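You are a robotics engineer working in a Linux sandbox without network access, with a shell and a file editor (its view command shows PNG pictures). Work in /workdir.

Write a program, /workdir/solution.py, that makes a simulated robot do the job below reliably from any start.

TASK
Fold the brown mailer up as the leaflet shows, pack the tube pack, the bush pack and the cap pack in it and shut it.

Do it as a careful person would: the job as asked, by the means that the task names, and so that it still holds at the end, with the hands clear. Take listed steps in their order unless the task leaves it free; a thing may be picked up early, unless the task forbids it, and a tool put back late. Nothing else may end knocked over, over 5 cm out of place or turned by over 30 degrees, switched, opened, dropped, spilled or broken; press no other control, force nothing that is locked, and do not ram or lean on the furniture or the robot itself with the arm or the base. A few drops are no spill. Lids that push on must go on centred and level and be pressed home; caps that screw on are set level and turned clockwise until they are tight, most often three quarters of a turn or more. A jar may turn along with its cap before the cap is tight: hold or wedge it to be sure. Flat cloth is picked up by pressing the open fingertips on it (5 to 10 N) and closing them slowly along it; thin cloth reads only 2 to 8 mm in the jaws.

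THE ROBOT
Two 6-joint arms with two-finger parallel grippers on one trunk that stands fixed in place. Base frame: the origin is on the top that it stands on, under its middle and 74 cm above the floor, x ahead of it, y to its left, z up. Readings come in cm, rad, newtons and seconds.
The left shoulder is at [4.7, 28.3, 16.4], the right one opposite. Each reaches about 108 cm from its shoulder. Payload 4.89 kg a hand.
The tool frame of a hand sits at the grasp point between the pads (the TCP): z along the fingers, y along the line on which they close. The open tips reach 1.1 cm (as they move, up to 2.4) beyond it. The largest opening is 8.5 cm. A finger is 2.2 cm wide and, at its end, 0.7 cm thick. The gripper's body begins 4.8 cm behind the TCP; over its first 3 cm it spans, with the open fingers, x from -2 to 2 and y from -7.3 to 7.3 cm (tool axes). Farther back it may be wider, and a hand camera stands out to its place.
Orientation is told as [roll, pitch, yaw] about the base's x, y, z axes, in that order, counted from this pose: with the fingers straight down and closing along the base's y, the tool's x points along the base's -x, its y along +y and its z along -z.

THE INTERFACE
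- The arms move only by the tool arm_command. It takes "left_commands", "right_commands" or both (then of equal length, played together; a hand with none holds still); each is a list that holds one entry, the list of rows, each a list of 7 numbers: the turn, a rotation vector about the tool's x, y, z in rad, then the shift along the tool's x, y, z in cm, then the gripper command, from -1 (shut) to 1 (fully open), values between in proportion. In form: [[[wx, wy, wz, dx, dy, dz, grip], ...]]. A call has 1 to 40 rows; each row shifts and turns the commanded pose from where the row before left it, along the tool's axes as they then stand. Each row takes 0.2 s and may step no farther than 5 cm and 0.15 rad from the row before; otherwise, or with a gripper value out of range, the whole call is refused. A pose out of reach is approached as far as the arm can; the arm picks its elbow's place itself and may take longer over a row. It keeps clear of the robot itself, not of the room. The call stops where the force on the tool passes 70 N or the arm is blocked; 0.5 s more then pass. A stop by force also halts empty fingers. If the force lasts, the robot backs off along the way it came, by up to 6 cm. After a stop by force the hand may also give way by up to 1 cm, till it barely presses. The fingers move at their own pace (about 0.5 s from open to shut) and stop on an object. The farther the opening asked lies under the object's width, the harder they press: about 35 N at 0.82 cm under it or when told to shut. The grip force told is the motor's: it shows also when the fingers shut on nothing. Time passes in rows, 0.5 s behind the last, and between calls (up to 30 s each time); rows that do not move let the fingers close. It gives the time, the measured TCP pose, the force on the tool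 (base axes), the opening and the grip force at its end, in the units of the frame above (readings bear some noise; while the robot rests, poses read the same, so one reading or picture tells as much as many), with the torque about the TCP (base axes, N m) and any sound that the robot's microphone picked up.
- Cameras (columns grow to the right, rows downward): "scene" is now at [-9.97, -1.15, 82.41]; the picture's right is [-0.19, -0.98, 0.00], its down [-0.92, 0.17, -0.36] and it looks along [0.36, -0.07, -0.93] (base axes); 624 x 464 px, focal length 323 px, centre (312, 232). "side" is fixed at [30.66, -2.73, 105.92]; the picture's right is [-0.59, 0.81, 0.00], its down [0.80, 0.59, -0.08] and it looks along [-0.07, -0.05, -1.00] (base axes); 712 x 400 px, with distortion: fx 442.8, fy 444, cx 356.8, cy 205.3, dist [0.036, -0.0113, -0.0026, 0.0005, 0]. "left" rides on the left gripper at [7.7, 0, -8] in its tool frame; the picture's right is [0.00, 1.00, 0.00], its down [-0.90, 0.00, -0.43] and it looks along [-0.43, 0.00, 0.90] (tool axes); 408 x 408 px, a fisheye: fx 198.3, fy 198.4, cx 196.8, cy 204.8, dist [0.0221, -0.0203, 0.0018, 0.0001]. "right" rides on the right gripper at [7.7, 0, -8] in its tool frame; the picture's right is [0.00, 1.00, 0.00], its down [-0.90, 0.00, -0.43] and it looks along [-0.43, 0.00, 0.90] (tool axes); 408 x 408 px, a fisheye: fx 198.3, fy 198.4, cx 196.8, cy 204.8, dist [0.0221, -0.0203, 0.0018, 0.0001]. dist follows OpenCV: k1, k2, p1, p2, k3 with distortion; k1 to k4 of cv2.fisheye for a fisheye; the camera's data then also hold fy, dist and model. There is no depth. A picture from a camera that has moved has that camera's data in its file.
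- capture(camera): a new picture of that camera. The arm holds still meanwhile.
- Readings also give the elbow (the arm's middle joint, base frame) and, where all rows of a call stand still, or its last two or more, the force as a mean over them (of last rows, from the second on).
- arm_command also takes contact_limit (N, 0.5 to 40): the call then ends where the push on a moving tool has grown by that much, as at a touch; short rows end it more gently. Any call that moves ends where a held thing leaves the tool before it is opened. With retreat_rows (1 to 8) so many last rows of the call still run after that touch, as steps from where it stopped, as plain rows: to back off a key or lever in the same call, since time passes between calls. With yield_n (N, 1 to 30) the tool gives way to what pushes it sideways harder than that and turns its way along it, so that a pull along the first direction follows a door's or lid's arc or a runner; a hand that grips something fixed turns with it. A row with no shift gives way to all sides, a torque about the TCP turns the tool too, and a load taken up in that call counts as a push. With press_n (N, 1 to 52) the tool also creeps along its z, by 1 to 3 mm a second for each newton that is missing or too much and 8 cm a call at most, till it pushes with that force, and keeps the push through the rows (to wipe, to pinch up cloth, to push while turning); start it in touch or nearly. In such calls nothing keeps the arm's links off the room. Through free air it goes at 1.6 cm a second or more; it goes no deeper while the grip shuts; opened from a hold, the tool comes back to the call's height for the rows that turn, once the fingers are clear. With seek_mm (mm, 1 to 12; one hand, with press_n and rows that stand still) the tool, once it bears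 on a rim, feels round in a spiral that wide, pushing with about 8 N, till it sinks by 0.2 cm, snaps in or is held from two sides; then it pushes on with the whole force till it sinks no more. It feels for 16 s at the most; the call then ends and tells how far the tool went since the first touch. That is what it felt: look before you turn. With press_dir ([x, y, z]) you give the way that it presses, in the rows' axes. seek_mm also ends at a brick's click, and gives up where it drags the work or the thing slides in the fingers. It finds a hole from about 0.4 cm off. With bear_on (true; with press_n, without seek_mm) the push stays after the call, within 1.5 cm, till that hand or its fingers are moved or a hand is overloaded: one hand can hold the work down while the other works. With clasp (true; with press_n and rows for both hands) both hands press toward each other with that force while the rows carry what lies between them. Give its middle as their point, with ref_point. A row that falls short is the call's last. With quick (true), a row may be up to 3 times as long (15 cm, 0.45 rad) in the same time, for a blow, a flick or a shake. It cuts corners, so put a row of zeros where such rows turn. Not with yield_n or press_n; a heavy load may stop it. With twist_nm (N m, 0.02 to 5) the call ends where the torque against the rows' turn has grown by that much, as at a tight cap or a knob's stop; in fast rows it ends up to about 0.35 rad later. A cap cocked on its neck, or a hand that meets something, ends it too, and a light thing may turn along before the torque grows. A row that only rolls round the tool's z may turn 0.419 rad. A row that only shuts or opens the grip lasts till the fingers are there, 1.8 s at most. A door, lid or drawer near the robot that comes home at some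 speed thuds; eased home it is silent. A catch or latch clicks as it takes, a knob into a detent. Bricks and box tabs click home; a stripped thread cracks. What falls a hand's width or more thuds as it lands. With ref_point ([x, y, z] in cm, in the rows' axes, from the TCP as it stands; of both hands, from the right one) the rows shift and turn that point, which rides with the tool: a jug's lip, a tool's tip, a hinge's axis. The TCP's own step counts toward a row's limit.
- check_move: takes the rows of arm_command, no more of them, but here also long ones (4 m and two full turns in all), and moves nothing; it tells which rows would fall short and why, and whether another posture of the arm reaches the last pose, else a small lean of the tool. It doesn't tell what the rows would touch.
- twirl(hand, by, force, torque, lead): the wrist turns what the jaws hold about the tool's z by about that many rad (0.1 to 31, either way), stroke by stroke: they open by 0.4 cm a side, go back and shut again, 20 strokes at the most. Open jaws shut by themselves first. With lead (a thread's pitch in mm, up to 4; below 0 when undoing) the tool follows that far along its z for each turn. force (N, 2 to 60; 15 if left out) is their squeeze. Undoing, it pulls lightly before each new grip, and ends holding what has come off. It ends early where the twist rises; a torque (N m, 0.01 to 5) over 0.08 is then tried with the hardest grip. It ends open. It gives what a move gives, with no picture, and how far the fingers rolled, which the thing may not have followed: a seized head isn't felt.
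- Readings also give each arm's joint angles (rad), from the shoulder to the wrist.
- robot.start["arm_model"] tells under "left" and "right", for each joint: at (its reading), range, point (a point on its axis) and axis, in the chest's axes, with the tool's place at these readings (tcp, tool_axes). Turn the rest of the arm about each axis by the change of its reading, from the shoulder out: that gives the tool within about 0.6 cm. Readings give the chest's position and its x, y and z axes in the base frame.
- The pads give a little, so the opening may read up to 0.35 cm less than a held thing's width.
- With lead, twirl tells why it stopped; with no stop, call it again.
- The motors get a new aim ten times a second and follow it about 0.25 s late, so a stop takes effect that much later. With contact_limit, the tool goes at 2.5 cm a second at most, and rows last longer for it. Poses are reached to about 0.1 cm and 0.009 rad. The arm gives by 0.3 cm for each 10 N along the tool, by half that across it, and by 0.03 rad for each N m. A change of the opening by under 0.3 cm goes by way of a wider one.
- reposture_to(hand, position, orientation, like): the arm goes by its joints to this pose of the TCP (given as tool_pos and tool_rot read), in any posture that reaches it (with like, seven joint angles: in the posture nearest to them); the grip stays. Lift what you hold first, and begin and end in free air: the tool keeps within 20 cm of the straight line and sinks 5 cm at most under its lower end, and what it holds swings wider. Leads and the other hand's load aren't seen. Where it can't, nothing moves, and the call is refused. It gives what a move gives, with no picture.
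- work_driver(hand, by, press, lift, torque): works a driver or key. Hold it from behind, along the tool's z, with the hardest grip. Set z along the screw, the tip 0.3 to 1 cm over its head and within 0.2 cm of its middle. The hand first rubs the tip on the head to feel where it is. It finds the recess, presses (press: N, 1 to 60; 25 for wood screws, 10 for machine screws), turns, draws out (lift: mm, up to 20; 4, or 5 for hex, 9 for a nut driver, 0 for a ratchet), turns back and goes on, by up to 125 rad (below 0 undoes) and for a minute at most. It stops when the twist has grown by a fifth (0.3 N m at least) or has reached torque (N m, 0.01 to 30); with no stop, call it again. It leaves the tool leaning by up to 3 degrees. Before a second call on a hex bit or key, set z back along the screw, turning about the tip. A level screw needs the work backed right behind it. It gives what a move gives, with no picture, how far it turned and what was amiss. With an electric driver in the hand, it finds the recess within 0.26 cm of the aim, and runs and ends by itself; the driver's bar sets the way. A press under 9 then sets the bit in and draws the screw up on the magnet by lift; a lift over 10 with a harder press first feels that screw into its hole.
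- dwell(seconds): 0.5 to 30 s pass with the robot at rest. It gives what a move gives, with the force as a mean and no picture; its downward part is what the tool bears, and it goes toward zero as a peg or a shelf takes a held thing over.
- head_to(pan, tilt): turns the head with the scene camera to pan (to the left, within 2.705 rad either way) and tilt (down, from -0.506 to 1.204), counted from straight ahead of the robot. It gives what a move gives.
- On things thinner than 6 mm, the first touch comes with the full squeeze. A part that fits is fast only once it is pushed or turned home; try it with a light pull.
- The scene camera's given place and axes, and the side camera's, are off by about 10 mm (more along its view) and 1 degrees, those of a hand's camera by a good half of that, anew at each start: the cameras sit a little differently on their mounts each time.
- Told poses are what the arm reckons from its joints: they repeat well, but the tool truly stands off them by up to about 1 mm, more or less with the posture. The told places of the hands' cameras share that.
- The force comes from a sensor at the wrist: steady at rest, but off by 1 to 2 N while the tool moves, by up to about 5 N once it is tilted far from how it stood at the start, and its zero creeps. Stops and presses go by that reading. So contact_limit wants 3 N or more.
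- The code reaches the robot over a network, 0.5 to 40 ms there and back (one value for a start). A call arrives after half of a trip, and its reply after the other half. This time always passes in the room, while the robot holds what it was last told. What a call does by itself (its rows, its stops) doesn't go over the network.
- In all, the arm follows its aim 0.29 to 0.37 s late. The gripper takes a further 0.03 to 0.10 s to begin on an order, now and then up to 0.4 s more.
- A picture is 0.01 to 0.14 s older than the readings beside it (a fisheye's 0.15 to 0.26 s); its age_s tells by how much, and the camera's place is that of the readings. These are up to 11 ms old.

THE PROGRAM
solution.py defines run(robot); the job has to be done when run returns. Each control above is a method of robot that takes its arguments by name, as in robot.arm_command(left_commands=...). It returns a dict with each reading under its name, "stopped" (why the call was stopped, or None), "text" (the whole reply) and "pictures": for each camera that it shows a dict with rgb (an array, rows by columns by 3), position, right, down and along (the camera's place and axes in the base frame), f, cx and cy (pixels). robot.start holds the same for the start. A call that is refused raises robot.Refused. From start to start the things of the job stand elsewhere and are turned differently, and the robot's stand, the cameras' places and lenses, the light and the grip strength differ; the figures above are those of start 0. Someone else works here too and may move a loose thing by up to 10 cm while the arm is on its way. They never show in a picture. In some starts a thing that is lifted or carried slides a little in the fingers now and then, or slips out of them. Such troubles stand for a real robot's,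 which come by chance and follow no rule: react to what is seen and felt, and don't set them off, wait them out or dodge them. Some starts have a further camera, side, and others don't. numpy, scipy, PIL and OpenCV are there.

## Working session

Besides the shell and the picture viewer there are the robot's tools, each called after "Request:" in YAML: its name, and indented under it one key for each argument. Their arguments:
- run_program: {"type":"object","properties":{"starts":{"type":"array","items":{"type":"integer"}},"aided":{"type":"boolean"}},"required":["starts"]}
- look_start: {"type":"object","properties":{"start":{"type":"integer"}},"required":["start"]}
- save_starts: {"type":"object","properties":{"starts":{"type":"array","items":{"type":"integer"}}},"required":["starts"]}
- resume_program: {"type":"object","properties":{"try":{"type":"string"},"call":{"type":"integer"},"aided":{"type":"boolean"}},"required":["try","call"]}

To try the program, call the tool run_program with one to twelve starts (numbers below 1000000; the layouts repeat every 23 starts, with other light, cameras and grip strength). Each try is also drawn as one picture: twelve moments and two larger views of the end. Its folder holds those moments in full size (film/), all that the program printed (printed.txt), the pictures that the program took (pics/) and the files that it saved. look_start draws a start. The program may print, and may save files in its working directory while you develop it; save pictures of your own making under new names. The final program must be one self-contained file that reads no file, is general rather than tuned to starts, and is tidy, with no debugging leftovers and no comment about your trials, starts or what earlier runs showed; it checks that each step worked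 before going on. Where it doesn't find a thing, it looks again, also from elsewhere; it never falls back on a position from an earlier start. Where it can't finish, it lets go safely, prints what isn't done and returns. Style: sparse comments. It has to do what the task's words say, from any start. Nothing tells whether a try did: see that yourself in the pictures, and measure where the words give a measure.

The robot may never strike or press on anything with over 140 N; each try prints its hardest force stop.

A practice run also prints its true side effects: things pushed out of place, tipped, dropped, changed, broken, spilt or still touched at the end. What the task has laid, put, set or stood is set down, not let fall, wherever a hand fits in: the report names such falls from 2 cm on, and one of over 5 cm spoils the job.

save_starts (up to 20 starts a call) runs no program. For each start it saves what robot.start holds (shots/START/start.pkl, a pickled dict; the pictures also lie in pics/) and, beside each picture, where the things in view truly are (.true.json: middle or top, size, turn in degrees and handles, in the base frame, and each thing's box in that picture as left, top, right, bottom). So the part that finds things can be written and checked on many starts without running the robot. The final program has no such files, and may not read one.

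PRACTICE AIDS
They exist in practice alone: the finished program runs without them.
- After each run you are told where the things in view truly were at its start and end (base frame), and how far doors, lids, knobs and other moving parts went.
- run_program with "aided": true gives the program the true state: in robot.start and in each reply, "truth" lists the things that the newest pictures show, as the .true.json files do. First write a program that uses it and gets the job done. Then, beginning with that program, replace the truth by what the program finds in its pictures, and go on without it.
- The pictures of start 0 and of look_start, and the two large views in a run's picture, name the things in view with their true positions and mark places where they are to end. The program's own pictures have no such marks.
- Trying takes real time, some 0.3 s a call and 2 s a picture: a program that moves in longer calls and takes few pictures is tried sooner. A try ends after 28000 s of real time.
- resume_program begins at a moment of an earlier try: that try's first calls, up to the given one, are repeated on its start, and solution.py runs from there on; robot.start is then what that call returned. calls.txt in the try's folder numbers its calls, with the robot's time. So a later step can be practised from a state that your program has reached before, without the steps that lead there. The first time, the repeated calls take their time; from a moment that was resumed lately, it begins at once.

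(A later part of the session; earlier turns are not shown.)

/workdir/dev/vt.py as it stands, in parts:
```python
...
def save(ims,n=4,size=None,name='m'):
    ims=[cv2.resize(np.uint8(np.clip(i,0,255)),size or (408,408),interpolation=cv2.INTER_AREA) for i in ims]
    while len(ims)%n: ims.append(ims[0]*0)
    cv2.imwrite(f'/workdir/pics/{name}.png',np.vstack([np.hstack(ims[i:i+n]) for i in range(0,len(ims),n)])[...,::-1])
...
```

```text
truly, at the start (base frame, cm): brown mailer middle [28.3, -0.1, 0.2], turned 112.0 degrees; tube pack middle [20.3, -38.3, 0.9], turned -66.0 degrees; brown mailer inside top [28.0, -0.3, 0.3], turned 112.0 degrees; bush pack middle [33.7, 33.8, 0.9], turned -144.0 degrees; cap pack middle [9.0, 24.4, 0.9], turned -53.0 degrees; brown mailer left front ear middle [41.4, -8.5, 0.2], turned to -0.0 degrees (shut 90.0, open 0.0); brown mailer left inner wall middle [36.0, -19.4, 0.2], turned to 0.0 degrees (shut 90.0, open 0.0); brown mailer right front ear middle [32.1, 14.9, 0.2], turned to -0.0 degrees (shut 90.0, open 0.0); brown mailer left wall top middle [34.7, -16.1, 0.2], turned to 0.0 degrees (shut 90.0, open 0.0); brown mailer front wall middle [36.8, 3.2, 0.2], turned to 0.0 degrees (shut 90.0, open 0.0); brown mailer left outer wall middle [33.3, -12.8, 0.2], turned to -0.0 degrees (shut 90.0, open 0.0); brown mailer right outer wall middle [23.3, 12.5, 0.2], turned to -0.0 degrees (shut 90.0, open 0.0); brown mailer right wall top middle [22.0, 15.8, 0.2], turned to 0.0 degrees (shut 90.0, open 0.0)
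truly, at the end (base frame, cm): brown mailer middle [17.6, -0.1, 0.2], turned 91.0 degrees; tube pack middle [13.6, 0.0, 1.2], turned 91.0 degrees; brown mailer inside top [17.2, -0.2, 0.3], turned 91.0 degrees; bush pack middle [18.4, 4.3, 1.2], turned -88.0 degrees; cap pack middle [18.8, -4.4, 1.2], turned -90.0 degrees; brown mailer left wall top middle [17.8, -10.2, 6.7], turned to 88.4 degrees (shut 90.0, open 0.0); brown mailer left front ear middle [21.4, -10.1, 3.5], turned to 89.5 degrees (shut 90.0, open 0.0); brown mailer right wall top middle [17.4, 9.9, 6.7], turned to 86.1 degrees (shut 90.0, open 0.0); brown mailer right front ear middle [21.0, 9.9, 3.5], turned to 89.5 degrees (shut 90.0, open 0.0); brown mailer left outer wall middle [17.8, -10.5, 3.4], turned to 89.6 degrees (shut 90.0, open 0.0); brown mailer left lid wing middle [17.8, -9.4, 4.2], turned to 89.0 degrees (shut 90.0, open 0.0); brown mailer left inner wall middle [17.8, -9.8, 3.5], turned to 91.0 degrees (shut 90.0, open 0.0); brown mailer right outer wall middle [17.4, 10.2, 3.4], turned to 89.6 degrees (shut 90.0, open 0.0); brown mailer right lid wing middle [17.4, 9.1, 4.2], turned to 89.0 degrees (shut 90.0, open 0.0); brown mailer right inner wall middle [17.4, 9.5, 3.5], turned to 93.3 degrees (shut 90.0, open 0.0); brown mailer left back ear middle [14.6, -10.2, 3.2], turned to 89.5 degrees (shut 90.0, open 0.0)
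truly, parts that move: brown mailer left front ear turns from 90 (shut) to 0 (open) degrees: -0 at the start, -23.4 to 151.2 on the way, 89.5 at the end; brown mailer left inner wall turns from 90 (shut) to 0 (open) degrees: 0 at the start, 0 to 144.6 on the way, 91 at the end; brown mailer right front ear turns from 90 (shut) to 0 (open) degrees: -0 at the start, -23.4 to 148.3 on the way, 89.5 at the end; brown mailer left wall top turns from 90 (shut) to 0 (open) degrees: 0 at the start, -0.2 to 91.3 on the way, 88.4 at the end; brown mailer front wall turns from 90 (shut) to 0 (open) degrees: 0 at the start, -17.5 to 146.5 on the way, 84.2 at the end; brown mailer left outer wall turns from 90 (shut) to 0 (open) degrees: -0 at the start, -0 to 90.4 on the way, 89.6 at the end; brown mailer right outer wall turns from 90 (shut) to 0 (open) degrees: -0 at the start, -2.2 to 90.5 on the way, 89.6 at the end; brown mailer right wall top turns from 90 (shut) to 0 (open) degrees: 0 at the start, -0.1 to 91.3 on the way, 86.1 at the end

start 1050: the program ran to its end; ended at 615 s after 362 calls; force stops 0; side effects: none; picture: runs/090_start1050/film.png
truly, at the start (base frame, cm): brown mailer middle [28.3, -13.7, 0.2], turned 80.0 degrees; tube pack middle [26.8, -53.5, 0.9], turned -148.0 degrees; brown mailer inside top [27.9, -13.6, 0.3], turned 80.0 degrees; bush pack middle [14.6, 21.4, 0.9], turned -62.0 degrees; cap pack middle [30.8, 17.7, 0.9], turned 155.0 degrees; brown mailer right front ear middle [39.3, -2.7, 0.2], turned to -0.0 degrees (shut 90.0, open 0.0); brown mailer right wall top middle [31.1, 3.3, 0.2], turned to 0.0 degrees (shut 90.0, open 0.0); brown mailer right outer wall middle [30.5, -0.3, 0.2], turned to -0.0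 degrees (shut 90.0, open 0.0); brown mailer right inner wall middle [31.7, 6.7, 0.2], turned to 0.0 degrees (shut 90.0, open 0.0); brown mailer front wall middle [37.3, -15.2, 0.2], turned to 0.0 degrees (shut 90.0, open 0.0); brown mailer right back ear middle [21.5, 0.3, 0.2], turned to 0.0 degrees (shut 90.0, open 0.0); brown mailer left front ear middle [35.1, -27.6, 0.2], turned to -0.0 degrees (shut 90.0, open 0.0); brown mailer left inner wall middle [24.8, -34.1, 0.2], turned to 0.0 degrees (shut 90.0, open 0.0); brown mailer left wall top middle [25.4, -30.6, 0.2], turned to 0.0 degrees (shut 90.0, open 0.0); brown mailer back wall middle [19.2, -12.2, 0.2], turned to -0.0 degrees (shut 90.0, open 0.0); brown mailer left outer wall middle [26.0, -27.1, 0.2], turned to -0.0 degrees (shut 90.0, open 0.0)
truly, at the end (base frame, cm): brown mailer middle [17.8, -0.1, 0.2], turned 91.0 degrees; tube pack middle [13.9, -0.1, 1.2], turned 91.0 degrees; brown mailer inside top [17.4, -0.1, 0.3], turned 91.0 degrees; bush pack middle [19.0, 4.4, 1.2], turned -90.0 degrees; cap pack middle [19.1, -4.4, 1.2], turned 90.0 degrees; brown mailer left wall top middle [18.0, -10.1, 6.7], turned to 89.4 degrees (shut 90.0, open 0.0); brown mailer right wall top middle [17.6, 10.0, 6.7], turned to 87.0 degrees (shut 90.0, open 0.0); brown mailer left front ear middle [21.6, -10.0, 3.5], turned to 89.5 degrees (shut 90.0, open 0.0); brown mailer right front ear middle [21.2, 10.0, 3.5], turned to 89.5 degrees (shut 90.0, open 0.0); brown mailer left outer wall middle [18.1, -10.4, 3.4], turned to 89.6 degrees (shut 90.0, open 0.0); brown mailer left lid wing middle [18.0, -9.3, 4.2], turned to 88.8 degrees (shut 90.0, open 0.0); brown mailer right outer wall middle [17.6,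 10.3, 3.4], turned to 89.6 degrees (shut 90.0, open 0.0); brown mailer left inner wall middle [18.0, -9.7, 3.5], turned to 90.2 degrees (shut 90.0, open 0.0); brown mailer right lid wing middle [17.7, 9.2, 4.2], turned to 89.0 degrees (shut 90.0, open 0.0); brown mailer right inner wall middle [17.6, 9.6, 3.5], turned to 92.4 degrees (shut 90.0, open 0.0); brown mailer left back ear middle [14.8, -10.1, 3.2], turned to 89.5 degrees (shut 90.0, open 0.0)
truly, parts that move: brown mailer right front ear turns from 90 (shut) to 0 (open) degrees: -0 at the start, -23.9 to 150.3 on the way, 89.5 at the end; brown mailer right wall top turns from 90 (shut) to 0 (open) degrees: 0 at the start, -0.1 to 93 on the way, 87 at the end; brown mailer right outer wall turns from 90 (shut) to 0 (open) degrees: -0 at the start, -1.8 to 90.5 on the way, 89.6 at the end; brown mailer right inner wall turns from 90 (shut) to 0 (open) degrees: 0 at the start, 0 to 143.5 on the way, 92.4 at the end; brown mailer front wall turns from 90 (shut) to 0 (open) degrees: 0 at the start, -16.6 to 146.8 on the way, 84.3 at the end; brown mailer right back ear turns from 90 (shut) to 0 (open) degrees: 0 at the start, -0.2 to 131.9 on the way, 89.5 at the end; brown mailer left front ear turns from 90 (shut) to 0 (open) degrees: -0 at the start, -23.9 to 146.2 on the way, 89.5 at the end; brown mailer left inner wall turns from 90 (shut) to 0 (open) degrees: 0 at the start, 0 to 143.9 on the way, 90.2 at the end

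start 1051: the program ran to its end; ended at 728 s after 419 calls; force stops 0; side effects: none; picture: runs/090_start1051/film.png
truly, at the start (base frame, cm): brown mailer middle [21.5, -15.2, 0.2], turned 122.0 degrees; tube pack middle [27.4, -60.0, 0.9], turned -138.0 degrees; brown mailer inside top [21.1, -15.4, 0.3], turned 122.0 degrees; bush pack middle [23.0, 16.7, 0.9], turned 20.0 degrees; cap pack middle [9.1, 16.1, 0.9], turned 86.0 degrees; brown mailer front wall middle [29.2, -10.3, 0.2], turned to 0.0 degrees (shut 90.0, open 0.0); brown mailer left front ear middle [35.8, -21.0, 0.2], turned to -0.0 degrees (shut 90.0, open 0.0); brown mailer right front ear middle [22.3, 0.3, 0.2], turned to -0.0 degrees (shut 90.0, open 0.0); brown mailer left outer wall middle [28.8, -26.7, 0.2], turned to -0.0 degrees (shut 90.0, open 0.0); brown mailer left inner wall middle [32.6, -32.7, 0.2], turned to 0.0 degrees (shut 90.0, open 0.0); brown mailer left wall top middle [30.7, -29.7, 0.2], turned to 0.0 degrees (shut 90.0, open 0.0); brown mailer right outer wall middle [14.2, -3.7, 0.2], turned to -0.0 degrees (shut 90.0, open 0.0)
truly, at the end (base frame, cm): brown mailer middle [17.7, 0.0, 0.2], turned 91.0 degrees; tube pack middle [13.7, -0.3, 1.2], turned 91.0 degrees; brown mailer inside top [17.3, 0.0, 0.3], turned 91.0 degrees; bush pack middle [18.4, 4.6, 1.2], turned 94.0 degrees; cap pack middle [18.9, -4.1, 1.2], turned -89.0 degrees; brown mailer left wall top middle [17.9, -10.1, 6.7], turned to 87.9 degrees (shut 90.0, open 0.0); brown mailer right wall top middle [17.5, 10.0, 6.7], turned to 85.7 degrees (shut 90.0, open 0.0); brown mailer left front ear middle [21.5, -10.0, 3.5], turned to 89.6 degrees (shut 90.0, open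 0.0); brown mailer right front ear middle [21.1, 10.1, 3.5], turned to 89.5 degrees (shut 90.0, open 0.0); brown mailer left outer wall middle [17.9, -10.4, 3.4], turned to 89.6 degrees (shut 90.0, open 0.0); brown mailer left lid wing middle [17.9, -9.3, 4.1], turned to 89.0 degrees (shut 90.0, open 0.0); brown mailer left inner wall middle [17.9, -9.7, 3.5], turned to 91.5 degrees (shut 90.0, open 0.0); brown mailer right outer wall middle [17.5, 10.3, 3.4], turned to 89.6 degrees (shut 90.0, open 0.0); brown mailer right lid wing middle [17.5, 9.2, 4.1], turned to 88.9 degrees (shut 90.0, open 0.0); brown mailer right inner wall middle [17.5, 9.6, 3.5], turned to 93.8 degrees (shut 90.0, open 0.0); brown mailer left back ear middle [14.7, -10.1, 3.2], turned to 89.5 degrees (shut 90.0, open 0.0)
truly, parts that move: brown mailer front wall turns from 90 (shut) to 0 (open) degrees: 0 at the start, -18 to 146.9 on the way, 84 at the end; brown mailer left front ear turns from 90 (shut) to 0 (open) degrees: -0 at the start, -24.4 to 151.3 on the way, 89.6 at the end; brown mailer right front ear turns from 90 (shut) to 0 (open) degrees: -0 at the start, -24.4 to 149.5 on the way, 89.5 at the end; brown mailer left outer wall turns from 90 (shut) to 0 (open) degrees: -0 at the start, -0.1 to 90.4 on the way, 89.6 at the end; brown mailer left inner wall turns from 90 (shut) to 0 (open) degrees: 0 at the start, 0 to 143.9 on the way, 91.5 at the end; brown mailer left wall top turns from 90 (shut) to 0 (open) degrees: 0 at the start, -0.4 to 90.9 on the way, 87.9 at the end; brown mailer right outer wall turns from 90 (shut) to 0 (open) degrees: -0 at the start, -1.8 to 91.4 on the way, 89.6 at the end; brown mailer back wall turns from 90 (shut) to 0 (open) degrees: -0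 at the start, -0.1 to 137.1 on the way, 91.2 at the end

start 1052: the program ran to its end; ended at 633 s after 368 calls; force stops 0; side effects: none; picture: runs/090_start1052/film.png
truly, at the start (base frame, cm): brown mailer middle [25.8, -3.8, 0.2], turned 67.0 degrees; tube pack middle [29.8, -36.4, 0.9], turned 143.0 degrees; brown mailer inside top [25.4, -3.6, 0.3], turned 67.0 degrees; bush pack middle [35.4, 41.0, 0.9], turned 173.0 degrees; cap pack middle [17.9, 31.2, 0.9], turned -173.0 degrees; brown mailer right inner wall middle [33.8, 15.4, 0.2], turned to 0.0 degrees (shut 90.0, open 0.0); brown mailer front wall middle [34.2, -7.3, 0.2], turned to 0.0 degrees (shut 90.0, open 0.0); brown mailer right wall top middle [32.4, 12.1, 0.2], turned to 0.0 degrees (shut 90.0, open 0.0)
truly, at the end (base frame, cm): brown mailer middle [18.1, 0.0, 0.2], turned 91.0 degrees; tube pack middle [14.5, 0.2, 1.2], turned 91.0 degrees; brown mailer inside top [17.7, 0.0, 0.3], turned 91.0 degrees; bush pack middle [19.4, 4.4, 1.2], turned -87.0 degrees; cap pack middle [19.6, -4.2, 1.2], turned -89.0 degrees; brown mailer left wall top middle [18.3, -10.0, 6.7], turned to 88.0 degrees (shut 90.0, open 0.0); brown mailer right wall top middle [18.0, 10.1, 6.7], turned to 85.2 degrees (shut 90.0, open 0.0); brown mailer left front ear middle [21.9, -9.9, 3.5], turned to 89.5 degrees (shut 90.0, open 0.0); brown mailer right front ear middle [21.6, 10.1, 3.5], turned to 89.5 degrees (shut 90.0, open 0.0); brown mailer left outer wall middle [18.3, -10.3, 3.4], turned to 89.6 degrees (shut 90.0, open 0.0); brown mailer right outer wall middle [18.0, 10.4, 3.4], turned to 89.6 degrees (shut 90.0, open 0.0); brown mailer left lid wing middle [18.1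, -9.2, 4.2], turned to 88.7 degrees (shut 90.0, open 0.0); brown mailer right lid wing middle [17.9, 9.3, 4.2], turned to 89.0 degrees (shut 90.0, open 0.0); brown mailer left inner wall middle [18.3, -9.6, 3.5], turned to 91.6 degrees (shut 90.0, open 0.0); brown mailer right inner wall middle [18.0, 9.7, 3.5], turned to 94.2 degrees (shut 90.0, open 0.0); brown mailer left back ear middle [15.0, -10.0, 3.3], turned to 89.5 degrees (shut 90.0, open 0.0)
truly, parts that move: brown mailer right inner wall turns from 90 (shut) to 0 (open) degrees: 0 at the start, 0 to 141.9 on the way, 94.2 at the end; brown mailer front wall turns from 90 (shut) to 0 (open) degrees: 0 at the start, -17.3 to 145.7 on the way, 84.2 at the end; brown mailer right wall top turns from 90 (shut) to 0 (open) degrees: 0 at the start, -0.1 to 90.5 on the way, 85.2 at the end; brown mailer left front ear turns from 90 (shut) to 0 (open) degrees: -0 at the start, -21.1 to 150.2 on the way, 89.5 at the end; brown mailer right outer wall turns from 90 (shut) to 0 (open) degrees: -0 at the start, -0 to 90.5 on the way, 89.6 at the end; brown mailer right back ear turns from 90 (shut) to 0 (open) degrees: 0 at the start, 0 to 126.9 on the way, 89.5 at the end; brown mailer left outer wall turns from 90 (shut) to 0 (open) degrees: -0 at the start, -1.9 to 90.4 on the way, 89.6 at the end; brown mailer left wall top turns from 90 (shut) to 0 (open) degrees: 0 at the start, -2.6 to 91 on the way, 88 at the end

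start 1053: the program ran to its end; ended at 773 s after 438 calls; force stops 0; side effects: none; picture: runs/090_start1053/film.png
truly, at the start (base frame, cm): brown mailer middle [15.3, 12.6, 0.2], turned -89.0 degrees; tube pack middle [24.0, 43.8, 0.9], turned 179.0 degrees; brown mailer inside top [15.7, 12.6, 0.3], turned -89.0 degrees; bush pack middle [19.2, -30.7, 0.9], turned 74.0 degrees; cap pack middle [31.7, -16.2, 0.9], turned 1.0 degrees; leaflet middle [59.3, 13.3, 13.3], turned -90.0 degrees; bench bin middle [63.5, 61.0, 3.0], turned -87.0 degrees; brown mailer right lid wing middle [33.8, 1.4, 0.2], turned to 0.0 degrees (shut 90.0, open 0.0); brown mailer tuck flap middle [42.1, 13.2, 0.2], turned to -0.0 degrees (shut 90.0, open 0.0); brown mailer lid middle [33.5, 13.0, 0.2], turned to -0.0 degrees (shut 90.0, open 0.0)
truly, at the end (base frame, cm): brown mailer middle [17.7, 0.0, 0.2], turned 90.0 degrees; tube pack middle [13.7, -0.1, 1.2], turned -90.0 degrees; brown mailer inside top [17.3, 0.0, 0.3], turned 90.0 degrees; cap pack middle [18.7, -4.1, 1.2], turned 88.0 degrees; leaflet middle [59.3, 13.3, 13.3], turned -90.0 degrees; brown mailer right wall top middle [17.7, 10.0, 6.7], turned to 82.6 degrees (shut 90.0, open 0.0); brown mailer left wall top middle [17.7, -10.0, 6.7], turned to 87.8 degrees (shut 90.0, open 0.0); brown mailer right front ear middle [21.3, 10.0, 3.5], turned to 89.5 degrees (shut 90.0, open 0.0); brown mailer left front ear middle [21.3, -10.0, 3.5], turned to 89.5 degrees (shut 90.0, open 0.0); supply carton middle [63.5, -41.0, 5.0], turned -94.0 degrees; brown mailer right outer wall middle [17.7, 10.4, 3.4], turned to 89.6 degrees (shut 90.0, open 0.0); brown mailer right lid wing middle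 [17.7, 9.2, 4.2], turned to 89.0 degrees (shut 90.0, open 0.0); brown mailer left outer wall middle [17.7, -10.3, 3.4], turned to 89.6 degrees (shut 90.0, open 0.0); brown mailer left lid wing middle [17.7, -9.2, 4.2], turned to 89.0 degrees (shut 90.0, open 0.0); brown mailer right inner wall middle [17.7, 9.6, 3.5], turned to 96.7 degrees (shut 90.0, open 0.0); brown mailer left inner wall middle [17.7, -9.6, 3.5], turned to 91.6 degrees (shut 90.0, open 0.0)
truly, parts that move: brown mailer right lid wing turns from 90 (shut) to 0 (open) degrees: 0 at the start, 0 to 95.4 on the way, 89 at the end; brown mailer tuck flap turns from 90 (shut) to 0 (open) degrees: -0 at the start, -0 to 109.5 on the way, 89.9 at the end; brown mailer lid turns from 90 (shut) to 0 (open) degrees: -0 at the start, -0 to 89.3 on the way, 89.3 at the end; brown mailer back wall turns from 90 (shut) to 0 (open) degrees: -0 at the start, -0.1 to 137.2 on the way, 91 at the end; brown mailer left lid wing turns from 90 (shut) to 0 (open) degrees: 0 at the start, 0 to 97.8 on the way, 89 at the end; brown mailer left back ear turns from 90 (shut) to 0 (open) degrees: 0 at the start, 0 to 129 on the way, 89.5 at the end; brown mailer right inner wall turns from 90 (shut) to 0 (open) degrees: 0 at the start, 0 to 144.8 on the way, 96.7 at the end; brown mailer left outer wall turns from 90 (shut) to 0 (open) degrees: -0 at the start, -0 to 90.5 on the way, 89.6 at the end

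start 1054: the program ran to its end; ended at 664 s after 377 calls; force stops 0; side effects: none; picture: runs/090_start1054/film.png
truly, at the start (base frame, cm): brown mailer middle [20.8, -0.7, 0.2], turned 92.0 degrees; tube pack middle [23.4, -35.9, 0.9], turned 176.0 degrees; brown mailer inside top [20.4, -0.8, 0.3], turned 92.0 degrees; bush pack middle [31.1, 32.9, 0.9], turned 94.0 degrees; cap pack middle [8.5, 29.1, 0.9], turned 14.0 degrees; brown mailer left front ear middle [30.2, -13.1, 0.2], turned to -0.0 degrees (shut 90.0, open 0.0); brown mailer front wall middle [29.9, -0.5, 0.2], turned to 0.0 degrees (shut 90.0, open 0.0); brown mailer left outer wall middle [21.2, -14.3, 0.2], turned to -0.0 degrees (shut 90.0, open 0.0); brown mailer left wall top middle [21.3, -17.9, 0.2], turned to 0.0 degrees (shut 90.0, open 0.0); brown mailer right front ear middle [29.4, 12.2, 0.2], turned to -0.0 degrees (shut 90.0, open 0.0); brown mailer left inner wall middle [21.4, -21.4, 0.2], turned to 0.0 degrees (shut 90.0, open 0.0)
truly, at the end (base frame, cm): brown mailer middle [17.8, 0.0, 0.2], turned 91.0 degrees; tube pack middle [13.8, -0.2, 1.2], turned 91.0 degrees; brown mailer inside top [17.4, 0.0, 0.3], turned 91.0 degrees; bush pack middle [18.6, 4.6, 1.2], turned -89.0 degrees; cap pack middle [18.8, -4.1, 1.2], turned -90.0 degrees; brown mailer left wall top middle [17.9, -10.1, 6.7], turned to 88.2 degrees (shut 90.0, open 0.0); brown mailer right wall top middle [17.7, 10.0, 6.7], turned to 83.6 degrees (shut 90.0, open 0.0); brown mailer left front ear middle [21.5, -10.0, 3.5], turned to 89.5 degrees (shut 90.0, open 0.0); brown mailer right front ear middle [21.3, 10.0, 3.5], turned to 89.5 degrees (shut 90.0, open 0.0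); brown mailer left outer wall middle [17.9, -10.4, 3.4], turned to 89.6 degrees (shut 90.0, open 0.0); brown mailer left lid wing middle [17.9, -9.3, 4.1], turned to 88.7 degrees (shut 90.0, open 0.0); brown mailer right outer wall middle [17.7, 10.3, 3.4], turned to 89.6 degrees (shut 90.0, open 0.0); brown mailer right lid wing middle [17.7, 9.2, 4.1], turned to 89.0 degrees (shut 90.0, open 0.0); brown mailer left inner wall middle [17.9, -9.7, 3.5], turned to 91.5 degrees (shut 90.0, open 0.0); brown mailer right inner wall middle [17.7, 9.6, 3.5], turned to 95.8 degrees (shut 90.0, open 0.0); brown mailer left back ear middle [14.7, -10.1, 3.2], turned to 89.5 degrees (shut 90.0, open 0.0)
truly, parts that move: brown mailer left front ear turns from 90 (shut) to 0 (open) degrees: -0 at the start, -24.9 to 150.1 on the way, 89.5 at the end; brown mailer front wall turns from 90 (shut) to 0 (open) degrees: 0 at the start, -18 to 147.1 on the way, 84.1 at the end; brown mailer left outer wall turns from 90 (shut) to 0 (open) degrees: -0 at the start, -0 to 90.4 on the way, 89.6 at the end; brown mailer left wall top turns from 90 (shut) to 0 (open) degrees: 0 at the start, -0.3 to 90.4 on the way, 88.2 at the end; brown mailer right front ear turns from 90 (shut) to 0 (open) degrees: -0 at the start, -24.9 to 147.7 on the way, 89.5 at the end; brown mailer left inner wall turns from 90 (shut) to 0 (open) degrees: 0 at the start, 0 to 143.6 on the way, 91.5 at the end; brown mailer right wall top turns from 90 (shut) to 0 (open) degrees: 0 at the start, -4.3 to 90.3 on the way, 83.6 at the end; brown mailer right inner wall turns from 90 (shut) to 0 (open) degrees: 0 at the start, 0 to 144.2 on the way, 95.8 at the end

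start 1055: the program ran to its end; ended at 754 s after 433 calls; force stops 0; side effects: none; picture: runs/090_start1055/film.png
truly, at the start (base frame, cm): brown mailer middle [14.5, 8.3, 0.2], turned -81.0 degrees; tube pack middle [27.1, 36.3, 0.9], turned 84.0 degrees; brown mailer inside top [14.9, 8.4, 0.3], turned -81.0 degrees; bush pack middle [29.8, -13.9, 0.9], turned 74.0 degrees; cap pack middle [14.6, -28.3, 0.9], turned 18.0 degrees; leaflet middle [57.0, 14.0, 13.3], turned -94.0 degrees; bench bin middle [63.5, 61.0, 3.0], turned -87.0 degrees; supply carton middle [63.5, -41.0, 5.0], turned -94.0 degrees; brown mailer right lid wing middle [34.4, -0.1, 0.2], turned to 0.0 degrees (shut 90.0, open 0.0); brown mailer tuck flap middle [41.0, 12.7, 0.2], turned to -0.0 degrees (shut 90.0, open 0.0)
truly, at the end (base frame, cm): brown mailer middle [17.5, -0.1, 0.2], turned 90.0 degrees; tube pack middle [13.6, 0.2, 1.2], turned -90.0 degrees; brown mailer inside top [17.1, -0.1, 0.3], turned 90.0 degrees; bush pack middle [18.6, 4.5, 1.2], turned 91.0 degrees; cap pack middle [19.0, -4.4, 1.2], turned -91.0 degrees; leaflet middle [57.0, 14.0, 13.3], turned -94.0 degrees; brown mailer left wall top middle [17.5, -10.1, 6.7], turned to 88.1 degrees (shut 90.0, open 0.0); supply carton middle [63.5, -41.0, 5.0], turned -94.0 degrees; brown mailer right wall top middle [17.5, 9.9, 6.7], turned to 84.5 degrees (shut 90.0, open 0.0); brown mailer left front ear middle [21.1, -10.1, 3.5], turned to 89.5 degrees (shut 90.0, open 0.0); brown mailer right front ear middle [21.1, 9.9, 3.5], turned to 89.5 degrees (shut 90.0, open 0.0); brown mailer left outer wall middle [17.5, -10.5, 3.4], turned to 89.6 degrees (shut 90.0, open 0.0);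 brown mailer left lid wing middle [17.5, -9.3, 4.1], turned to 88.9 degrees (shut 90.0, open 0.0); brown mailer right outer wall middle [17.5, 10.3, 3.4], turned to 89.6 degrees (shut 90.0, open 0.0); brown mailer right lid wing middle [17.5, 9.1, 4.1], turned to 89.0 degrees (shut 90.0, open 0.0); brown mailer left inner wall middle [17.5, -9.7, 3.5], turned to 91.4 degrees (shut 90.0, open 0.0)
truly, parts that move: brown mailer right lid wing turns from 90 (shut) to 0 (open) degrees: 0 at the start, -0.1 to 97 on the way, 89 at the end; brown mailer tuck flap turns from 90 (shut) to 0 (open) degrees: -0 at the start, -0 to 107.1 on the way, 89.3 at the end; brown mailer left lid wing turns from 90 (shut) to 0 (open) degrees: 0 at the start, 0 to 97 on the way, 88.9 at the end; brown mailer lid turns from 90 (shut) to 0 (open) degrees: -0 at the start, -0.3 to 90.1 on the way, 90.1 at the end; brown mailer back wall turns from 90 (shut) to 0 (open) degrees: -0 at the start, -0.1 to 137.3 on the way, 91.2 at the end; brown mailer left back ear turns from 90 (shut) to 0 (open) degrees: 0 at the start, -0.4 to 129.5 on the way, 89.5 at the end; brown mailer right inner wall turns from 90 (shut) to 0 (open) degrees: 0 at the start, 0 to 141.6 on the way, 94.8 at the end; brown mailer right back ear turns from 90 (shut) to 0 (open) degrees: 0 at the start, 0 to 125.3 on the way, 89.5 at the end

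start 1056: the program ran to its end; ended at 642 s after 367 calls; force stops 0; side effects: none; picture: runs/090_start1056/film.png
truly, at the start (base frame, cm): brown mailer middle [27.4, -4.3, 0.2], turned 116.0 degrees; tube pack middle [25.0, -44.5, 0.9], turned 5.0 degrees; brown mailer inside top [27.1, -4.5, 0.3], turned 116.0 degrees; bush pack middle [4.4, 23.5, 0.9], turned 28.0 degrees; cap pack middle [18.6, 29.6, 0.9], turned 84.0 degrees; brown mailer left front ear middle [41.1, -11.6, 0.2], turned to -0.0 degrees (shut 90.0, open 0.0); brown mailer left inner wall middle [36.6, -22.9, 0.2], turned to 0.0 degrees (shut 90.0, open 0.0); brown mailer left wall top middle [35.0, -19.7, 0.2], turned to 0.0 degrees (shut 90.0, open 0.0); brown mailer right front ear middle [29.9, 11.0, 0.2], turned to -0.0 degrees (shut 90.0, open 0.0); brown mailer front wall middle [35.6, -0.3, 0.2], turned to 0.0 degrees (shut 90.0, open 0.0); brown mailer left outer wall middle [33.4, -16.5, 0.2], turned to -0.0 degrees (shut 90.0, open 0.0)
truly, at the end (base frame, cm): brown mailer middle [17.6, -0.2, 0.2], turned 90.0 degrees; tube pack middle [13.6, 0.2, 1.2], turned -90.0 degrees; brown mailer inside top [17.2, -0.2, 0.3], turned 90.0 degrees; bush pack middle [18.7, 4.2, 1.2], turned -89.0 degrees; cap pack middle [18.8, -4.5, 1.2], turned 88.0 degrees; brown mailer left wall top middle [17.5, -10.2, 6.7], turned to 88.5 degrees (shut 90.0, open 0.0); brown mailer right wall top middle [17.7, 9.8, 6.7], turned to 83.9 degrees (shut 90.0, open 0.0); brown mailer left front ear middle [21.1, -10.3, 3.5], turned to 89.6 degrees (shut 90.0, open 0.0); brown mailer right front ear middle [21.3, 9.8, 3.5], turned to 89.5 degrees (shut 90.0, open 0.0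); brown mailer left outer wall middle [17.5, -10.6, 3.4], turned to 89.6 degrees (shut 90.0, open 0.0); brown mailer left lid wing middle [17.5, -9.5, 4.1], turned to 88.8 degrees (shut 90.0, open 0.0); brown mailer right outer wall middle [17.7, 10.1, 3.4], turned to 89.6 degrees (shut 90.0, open 0.0); brown mailer left inner wall middle [17.5, -9.9, 3.5], turned to 91.1 degrees (shut 90.0, open 0.0); brown mailer right lid wing middle [17.6, 9.0, 4.1], turned to 89.0 degrees (shut 90.0, open 0.0); brown mailer right inner wall middle [17.7, 9.4, 3.5], turned to 95.5 degrees (shut 90.0, open 0.0); brown mailer left back ear middle [14.3, -10.2, 3.2], turned to 89.5 degrees (shut 90.0, open 0.0)
truly, parts that move: brown mailer left front ear turns from 90 (shut) to 0 (open) degrees: -0 at the start, -24.5 to 151.7 on the way, 89.6 at the end; brown mailer left inner wall turns from 90 (shut) to 0 (open) degrees: 0 at the start, 0 to 144.8 on the way, 91.1 at the end; brown mailer left wall top turns from 90 (shut) to 0 (open) degrees: 0 at the start, -0.4 to 90.7 on the way, 88.5 at the end; brown mailer right front ear turns from 90 (shut) to 0 (open) degrees: -0 at the start, -24.5 to 150.6 on the way, 89.5 at the end; brown mailer front wall turns from 90 (shut) to 0 (open) degrees: 0 at the start, -18.2 to 147 on the way, 84.1 at the end; brown mailer left outer wall turns from 90 (shut) to 0 (open) degrees: -0 at the start, -0 to 90.6 on the way, 89.6 at the end; brown mailer left back ear turns from 90 (shut) to 0 (open) degrees: 0 at the start, 0 to 130.8 on the way, 89.5 at the end; brown mailer right wall top turns from 90 (shut) to 0 (open) degrees: 0 at the start, -0.2 to 89.7 on the way, 83.9 at the end

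start 1057: the program ran to its end; ended at 760 s after 445 calls; force stops 0; side effects: none; picture: runs/090_start1057/film.png
truly, at the start (base frame, cm): brown mailer middle [24.3, 2.3, 0.2], turned 98.0 degrees; tube pack middle [22.5, -30.3, 0.9], turned 122.0 degrees; brown mailer inside top [23.9, 2.2, 0.3], turned 98.0 degrees; bush pack middle [19.7, 36.3, 0.9], turned 66.0 degrees; cap pack middle [32.7, 33.8, 0.9], turned -84.0 degrees; brown mailer front wall middle [33.3, 3.6, 0.2], turned to 0.0 degrees (shut 90.0, open 0.0); brown mailer left front ear middle [35.0, -8.9, 0.2], turned to -0.0 degrees (shut 90.0, open 0.0); brown mailer right front ear middle [31.4, 16.1, 0.2], turned to -0.0 degrees (shut 90.0, open 0.0); brown mailer left outer wall middle [26.2, -11.2, 0.2], turned to -0.0 degrees (shut 90.0, open 0.0); brown mailer left wall top middle [26.7, -14.7, 0.2], turned to 0.0 degrees (shut 90.0, open 0.0); brown mailer left inner wall middle [27.2, -18.2, 0.2], turned to 0.0 degrees (shut 90.0, open 0.0); brown mailer right outer wall middle [22.4, 15.8, 0.2], turned to -0.0 degrees (shut 90.0, open 0.0); brown mailer left back ear middle [17.1, -11.5, 0.2], turned to 0.0 degrees (shut 90.0, open 0.0); brown mailer back wall middle [15.2, 1.0, 0.2], turned to -0.0 degrees (shut 90.0, open 0.0); brown mailer right wall top middle [21.9, 19.3, 0.2], turned to 0.0 degrees (shut 90.0, open 0.0)
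truly, at the end (base frame, cm): brown mailer middle [17.5, -0.1, 0.2], turned 90.0 degrees; tube pack middle [13.5, 0.0, 1.2], turned 90.0 degrees; brown mailer inside top [17.1, -0.1, 0.3], turned 90.0 degrees; bush pack middle [18.4, 4.1, 1.2], turned -89.0 degrees; cap pack middle [18.7, -4.7, 1.2], turned -92.0 degrees; brown mailer left wall top middle [17.5, -10.1, 6.7], turned to 88.1 degrees (shut 90.0, open 0.0); brown mailer right wall top middle [17.5, 9.9, 6.7], turned to 84.6 degrees (shut 90.0, open 0.0); brown mailer left front ear middle [21.1, -10.1, 3.5], turned to 89.5 degrees (shut 90.0, open 0.0); brown mailer right front ear middle [21.1, 9.9, 3.5], turned to 89.5 degrees (shut 90.0, open 0.0); brown mailer left lid wing middle [17.6, -9.3, 4.3], turned to 89.0 degrees (shut 90.0, open 0.0); brown mailer right lid wing middle [17.5, 9.1, 4.3], turned to 89.0 degrees (shut 90.0, open 0.0); brown mailer left outer wall middle [17.5, -10.5, 3.4], turned to 89.6 degrees (shut 90.0, open 0.0); brown mailer right outer wall middle [17.5, 10.2, 3.4], turned to 89.6 degrees (shut 90.0, open 0.0); brown mailer right inner wall middle [17.5, 9.5, 3.5], turned to 94.7 degrees (shut 90.0, open 0.0); brown mailer left inner wall middle [17.5, -9.7, 3.5], turned to 91.2 degrees (shut 90.0, open 0.0); brown mailer left back ear middle [14.3, -10.1, 3.2], turned to 89.5 degrees (shut 90.0, open 0.0)
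truly, parts that move: brown mailer front wall turns from 90 (shut) to 0 (open) degrees: 0 at the start, -18.1 to 147.9 on the way, 84.1 at the end; brown mailer left front ear turns from 90 (shut) to 0 (open) degrees: -0 at the start, -27.4 to 151.9 on the way, 89.5 at the end; brown mailer right front ear turns from 90 (shut) to 0 (open) degrees: -0 at the start, -27.4 to 149.5 on the way, 89.5 at the end; brown mailer left outer wall turns from 90 (shut) to 0 (open) degrees: -0 at the start, -0 to 90.5 on the way, 89.6 at the end; brown mailer left wall top turns from 90 (shut) to 0 (open) degrees: 0 at the start, -0.3 to 90.9 on the way, 88.1 at the end; brown mailer left inner wall turns from 90 (shut) to 0 (open) degrees: 0 at the start, 0 to 143 on the way, 91.2 at the end; brown mailer right outer wall turns from 90 (shut) to 0 (open) degrees: -0 at the start, -2 to 90.5 on the way, 89.6 at the end; brown mailer left back ear turns from 90 (shut) to 0 (open) degrees: 0 at the start, 0 to 131.4 on the way, 89.5 at the end
```

View /workdir/runs/090_start1053/film.png

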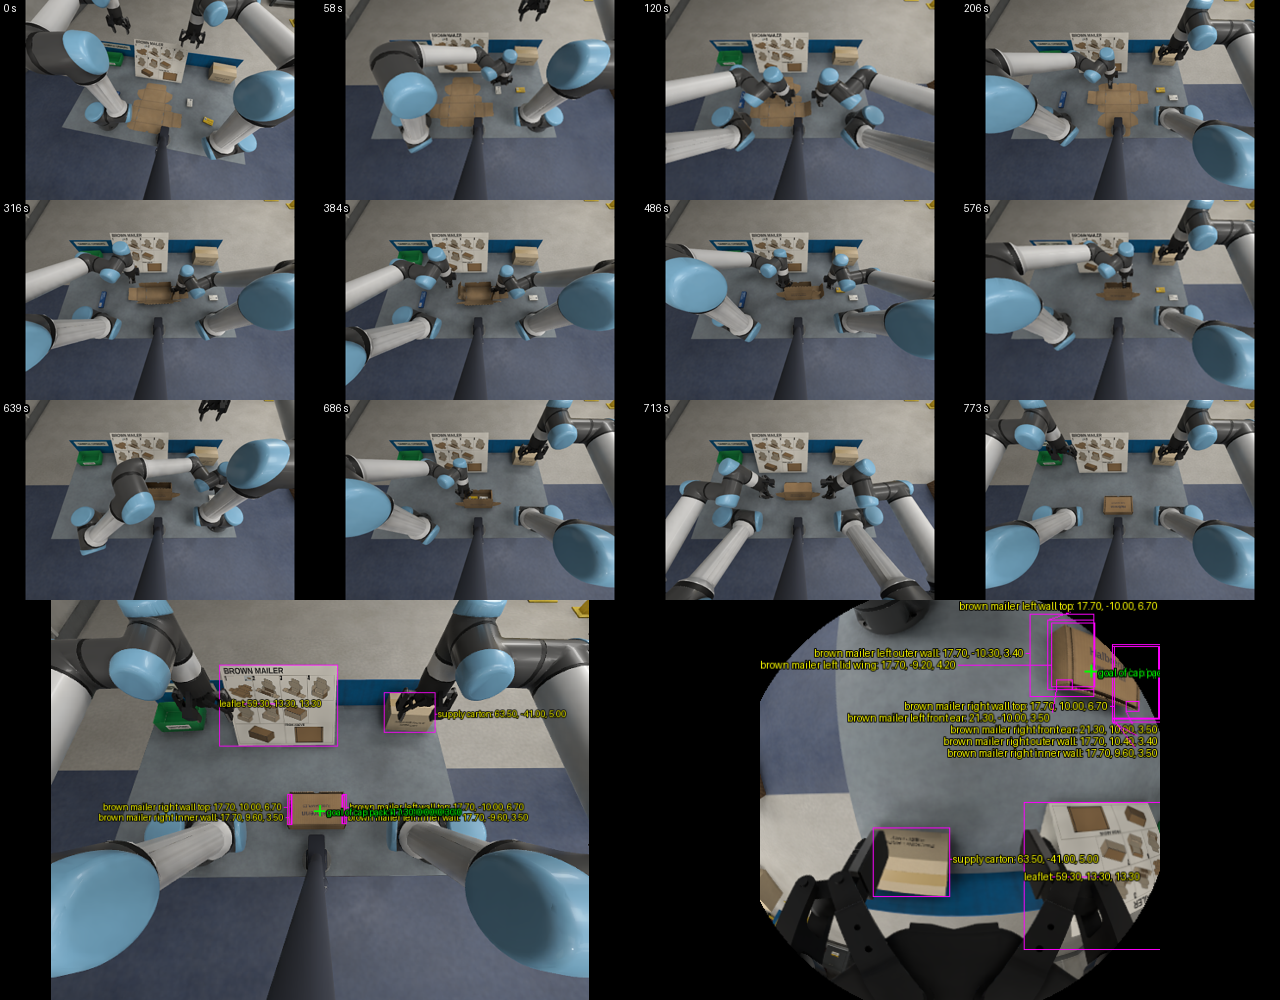

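```bash
cd /workdir; cp solution.py solution_090.py; for f in core see view job; do cp src/$f.py src/${f}_090.py.bak; done; for d in runs/090_*; do echo "$d: $(cat $d/printed.txt | head -3)"; done; ls runs/090_start1053 runs/090_start1053/film; ls runs/090_start1053/pics | tail -30
```

```text
runs/090_start1046: 
runs/090_start1047: 
runs/090_start1048: 
runs/090_start1049: 
runs/090_start1050: 
runs/090_start1051: 
runs/090_start1052: 
runs/090_start1053: 
runs/090_start1054: 
runs/090_start1055: 
runs/090_start1056: 
runs/090_start1057: 
runs/090_start1053:
calls.txt
film
film.png
pics
printed.txt
solution.py

runs/090_start1053/film:
00_0s.png
01_58s.png
02_120s.png
03_206s.png
04_316s.png
05_384s.png
06_486s.png
07_576s.png
08_639s.png
09_686s.png
10_713s.png
11_773s.png
432_scene.json
432_scene.png
433_left.json
433_left.png
434_right.json
434_right.png
437_scene.json
437_scene.png
438_left.json
438_left.png
439_right.json
439_right.png
443_scene.json
443_scene.png
444_left.json
444_left.png
445_right.json
445_right.png
452_scene.json
452_scene.png
453_left.json
453_left.png
454_right.json
454_right.png
465_scene.json
465_scene.png
466_left.json
466_left.png
467_right.json
467_right.png
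```

```bash
cd /workdir; ls runs/090_start1053/pics | grep png | tail -33 | tr '\n' ' '; python3 - <<'E'
from PIL import Image
import glob
fs=sorted(glob.glob('runs/090_start1053/pics/*_left.png'))[-9:-3]+sorted(glob.glob('runs/090_start1053/pics/*_right.png'))[-9:-3]
W=Image.new('RGB',(6*272,2*272))
for i,f in enumerate(fs): W.paste(Image.open(f).convert('RGB').resize((272,272)),(i%6*272,i//6*272))
W.save('pics/m1053.png'); print(fs)
E
```

```text
374_scene.png 375_left.png 376_right.png 389_scene.png 390_left.png 391_right.png 396_scene.png 397_left.png 398_right.png 411_scene.png 412_left.png 413_right.png 417_scene.png 418_left.png 419_right.png 424_scene.png 425_left.png 426_right.png 432_scene.png 433_left.png 434_right.png 437_scene.png 438_left.png 439_right.png 443_scene.png 444_left.png 445_right.png 452_scene.png 453_left.png 454_right.png 465_scene.png 466_left.png 467_right.png ['runs/090_start1053/pics/397_left.png', 'runs/090_start1053/pics/412_left.png', 'runs/090_start1053/pics/418_left.png', 'runs/090_start1053/pics/425_left.png', 'runs/090_start1053/pics/433_left.png', 'runs/090_start1053/pics/438_left.png', 'runs/090_start1053/pics/398_right.png', 'runs/090_start1053/pics/413_right.png', 'runs/090_start1053/pics/419_right.png', 'runs/090_start1053/pics/426_right.png', 'runs/090_start1053/pics/434_right.png', 'runs/090_start1053/pics/439_right.png']
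```

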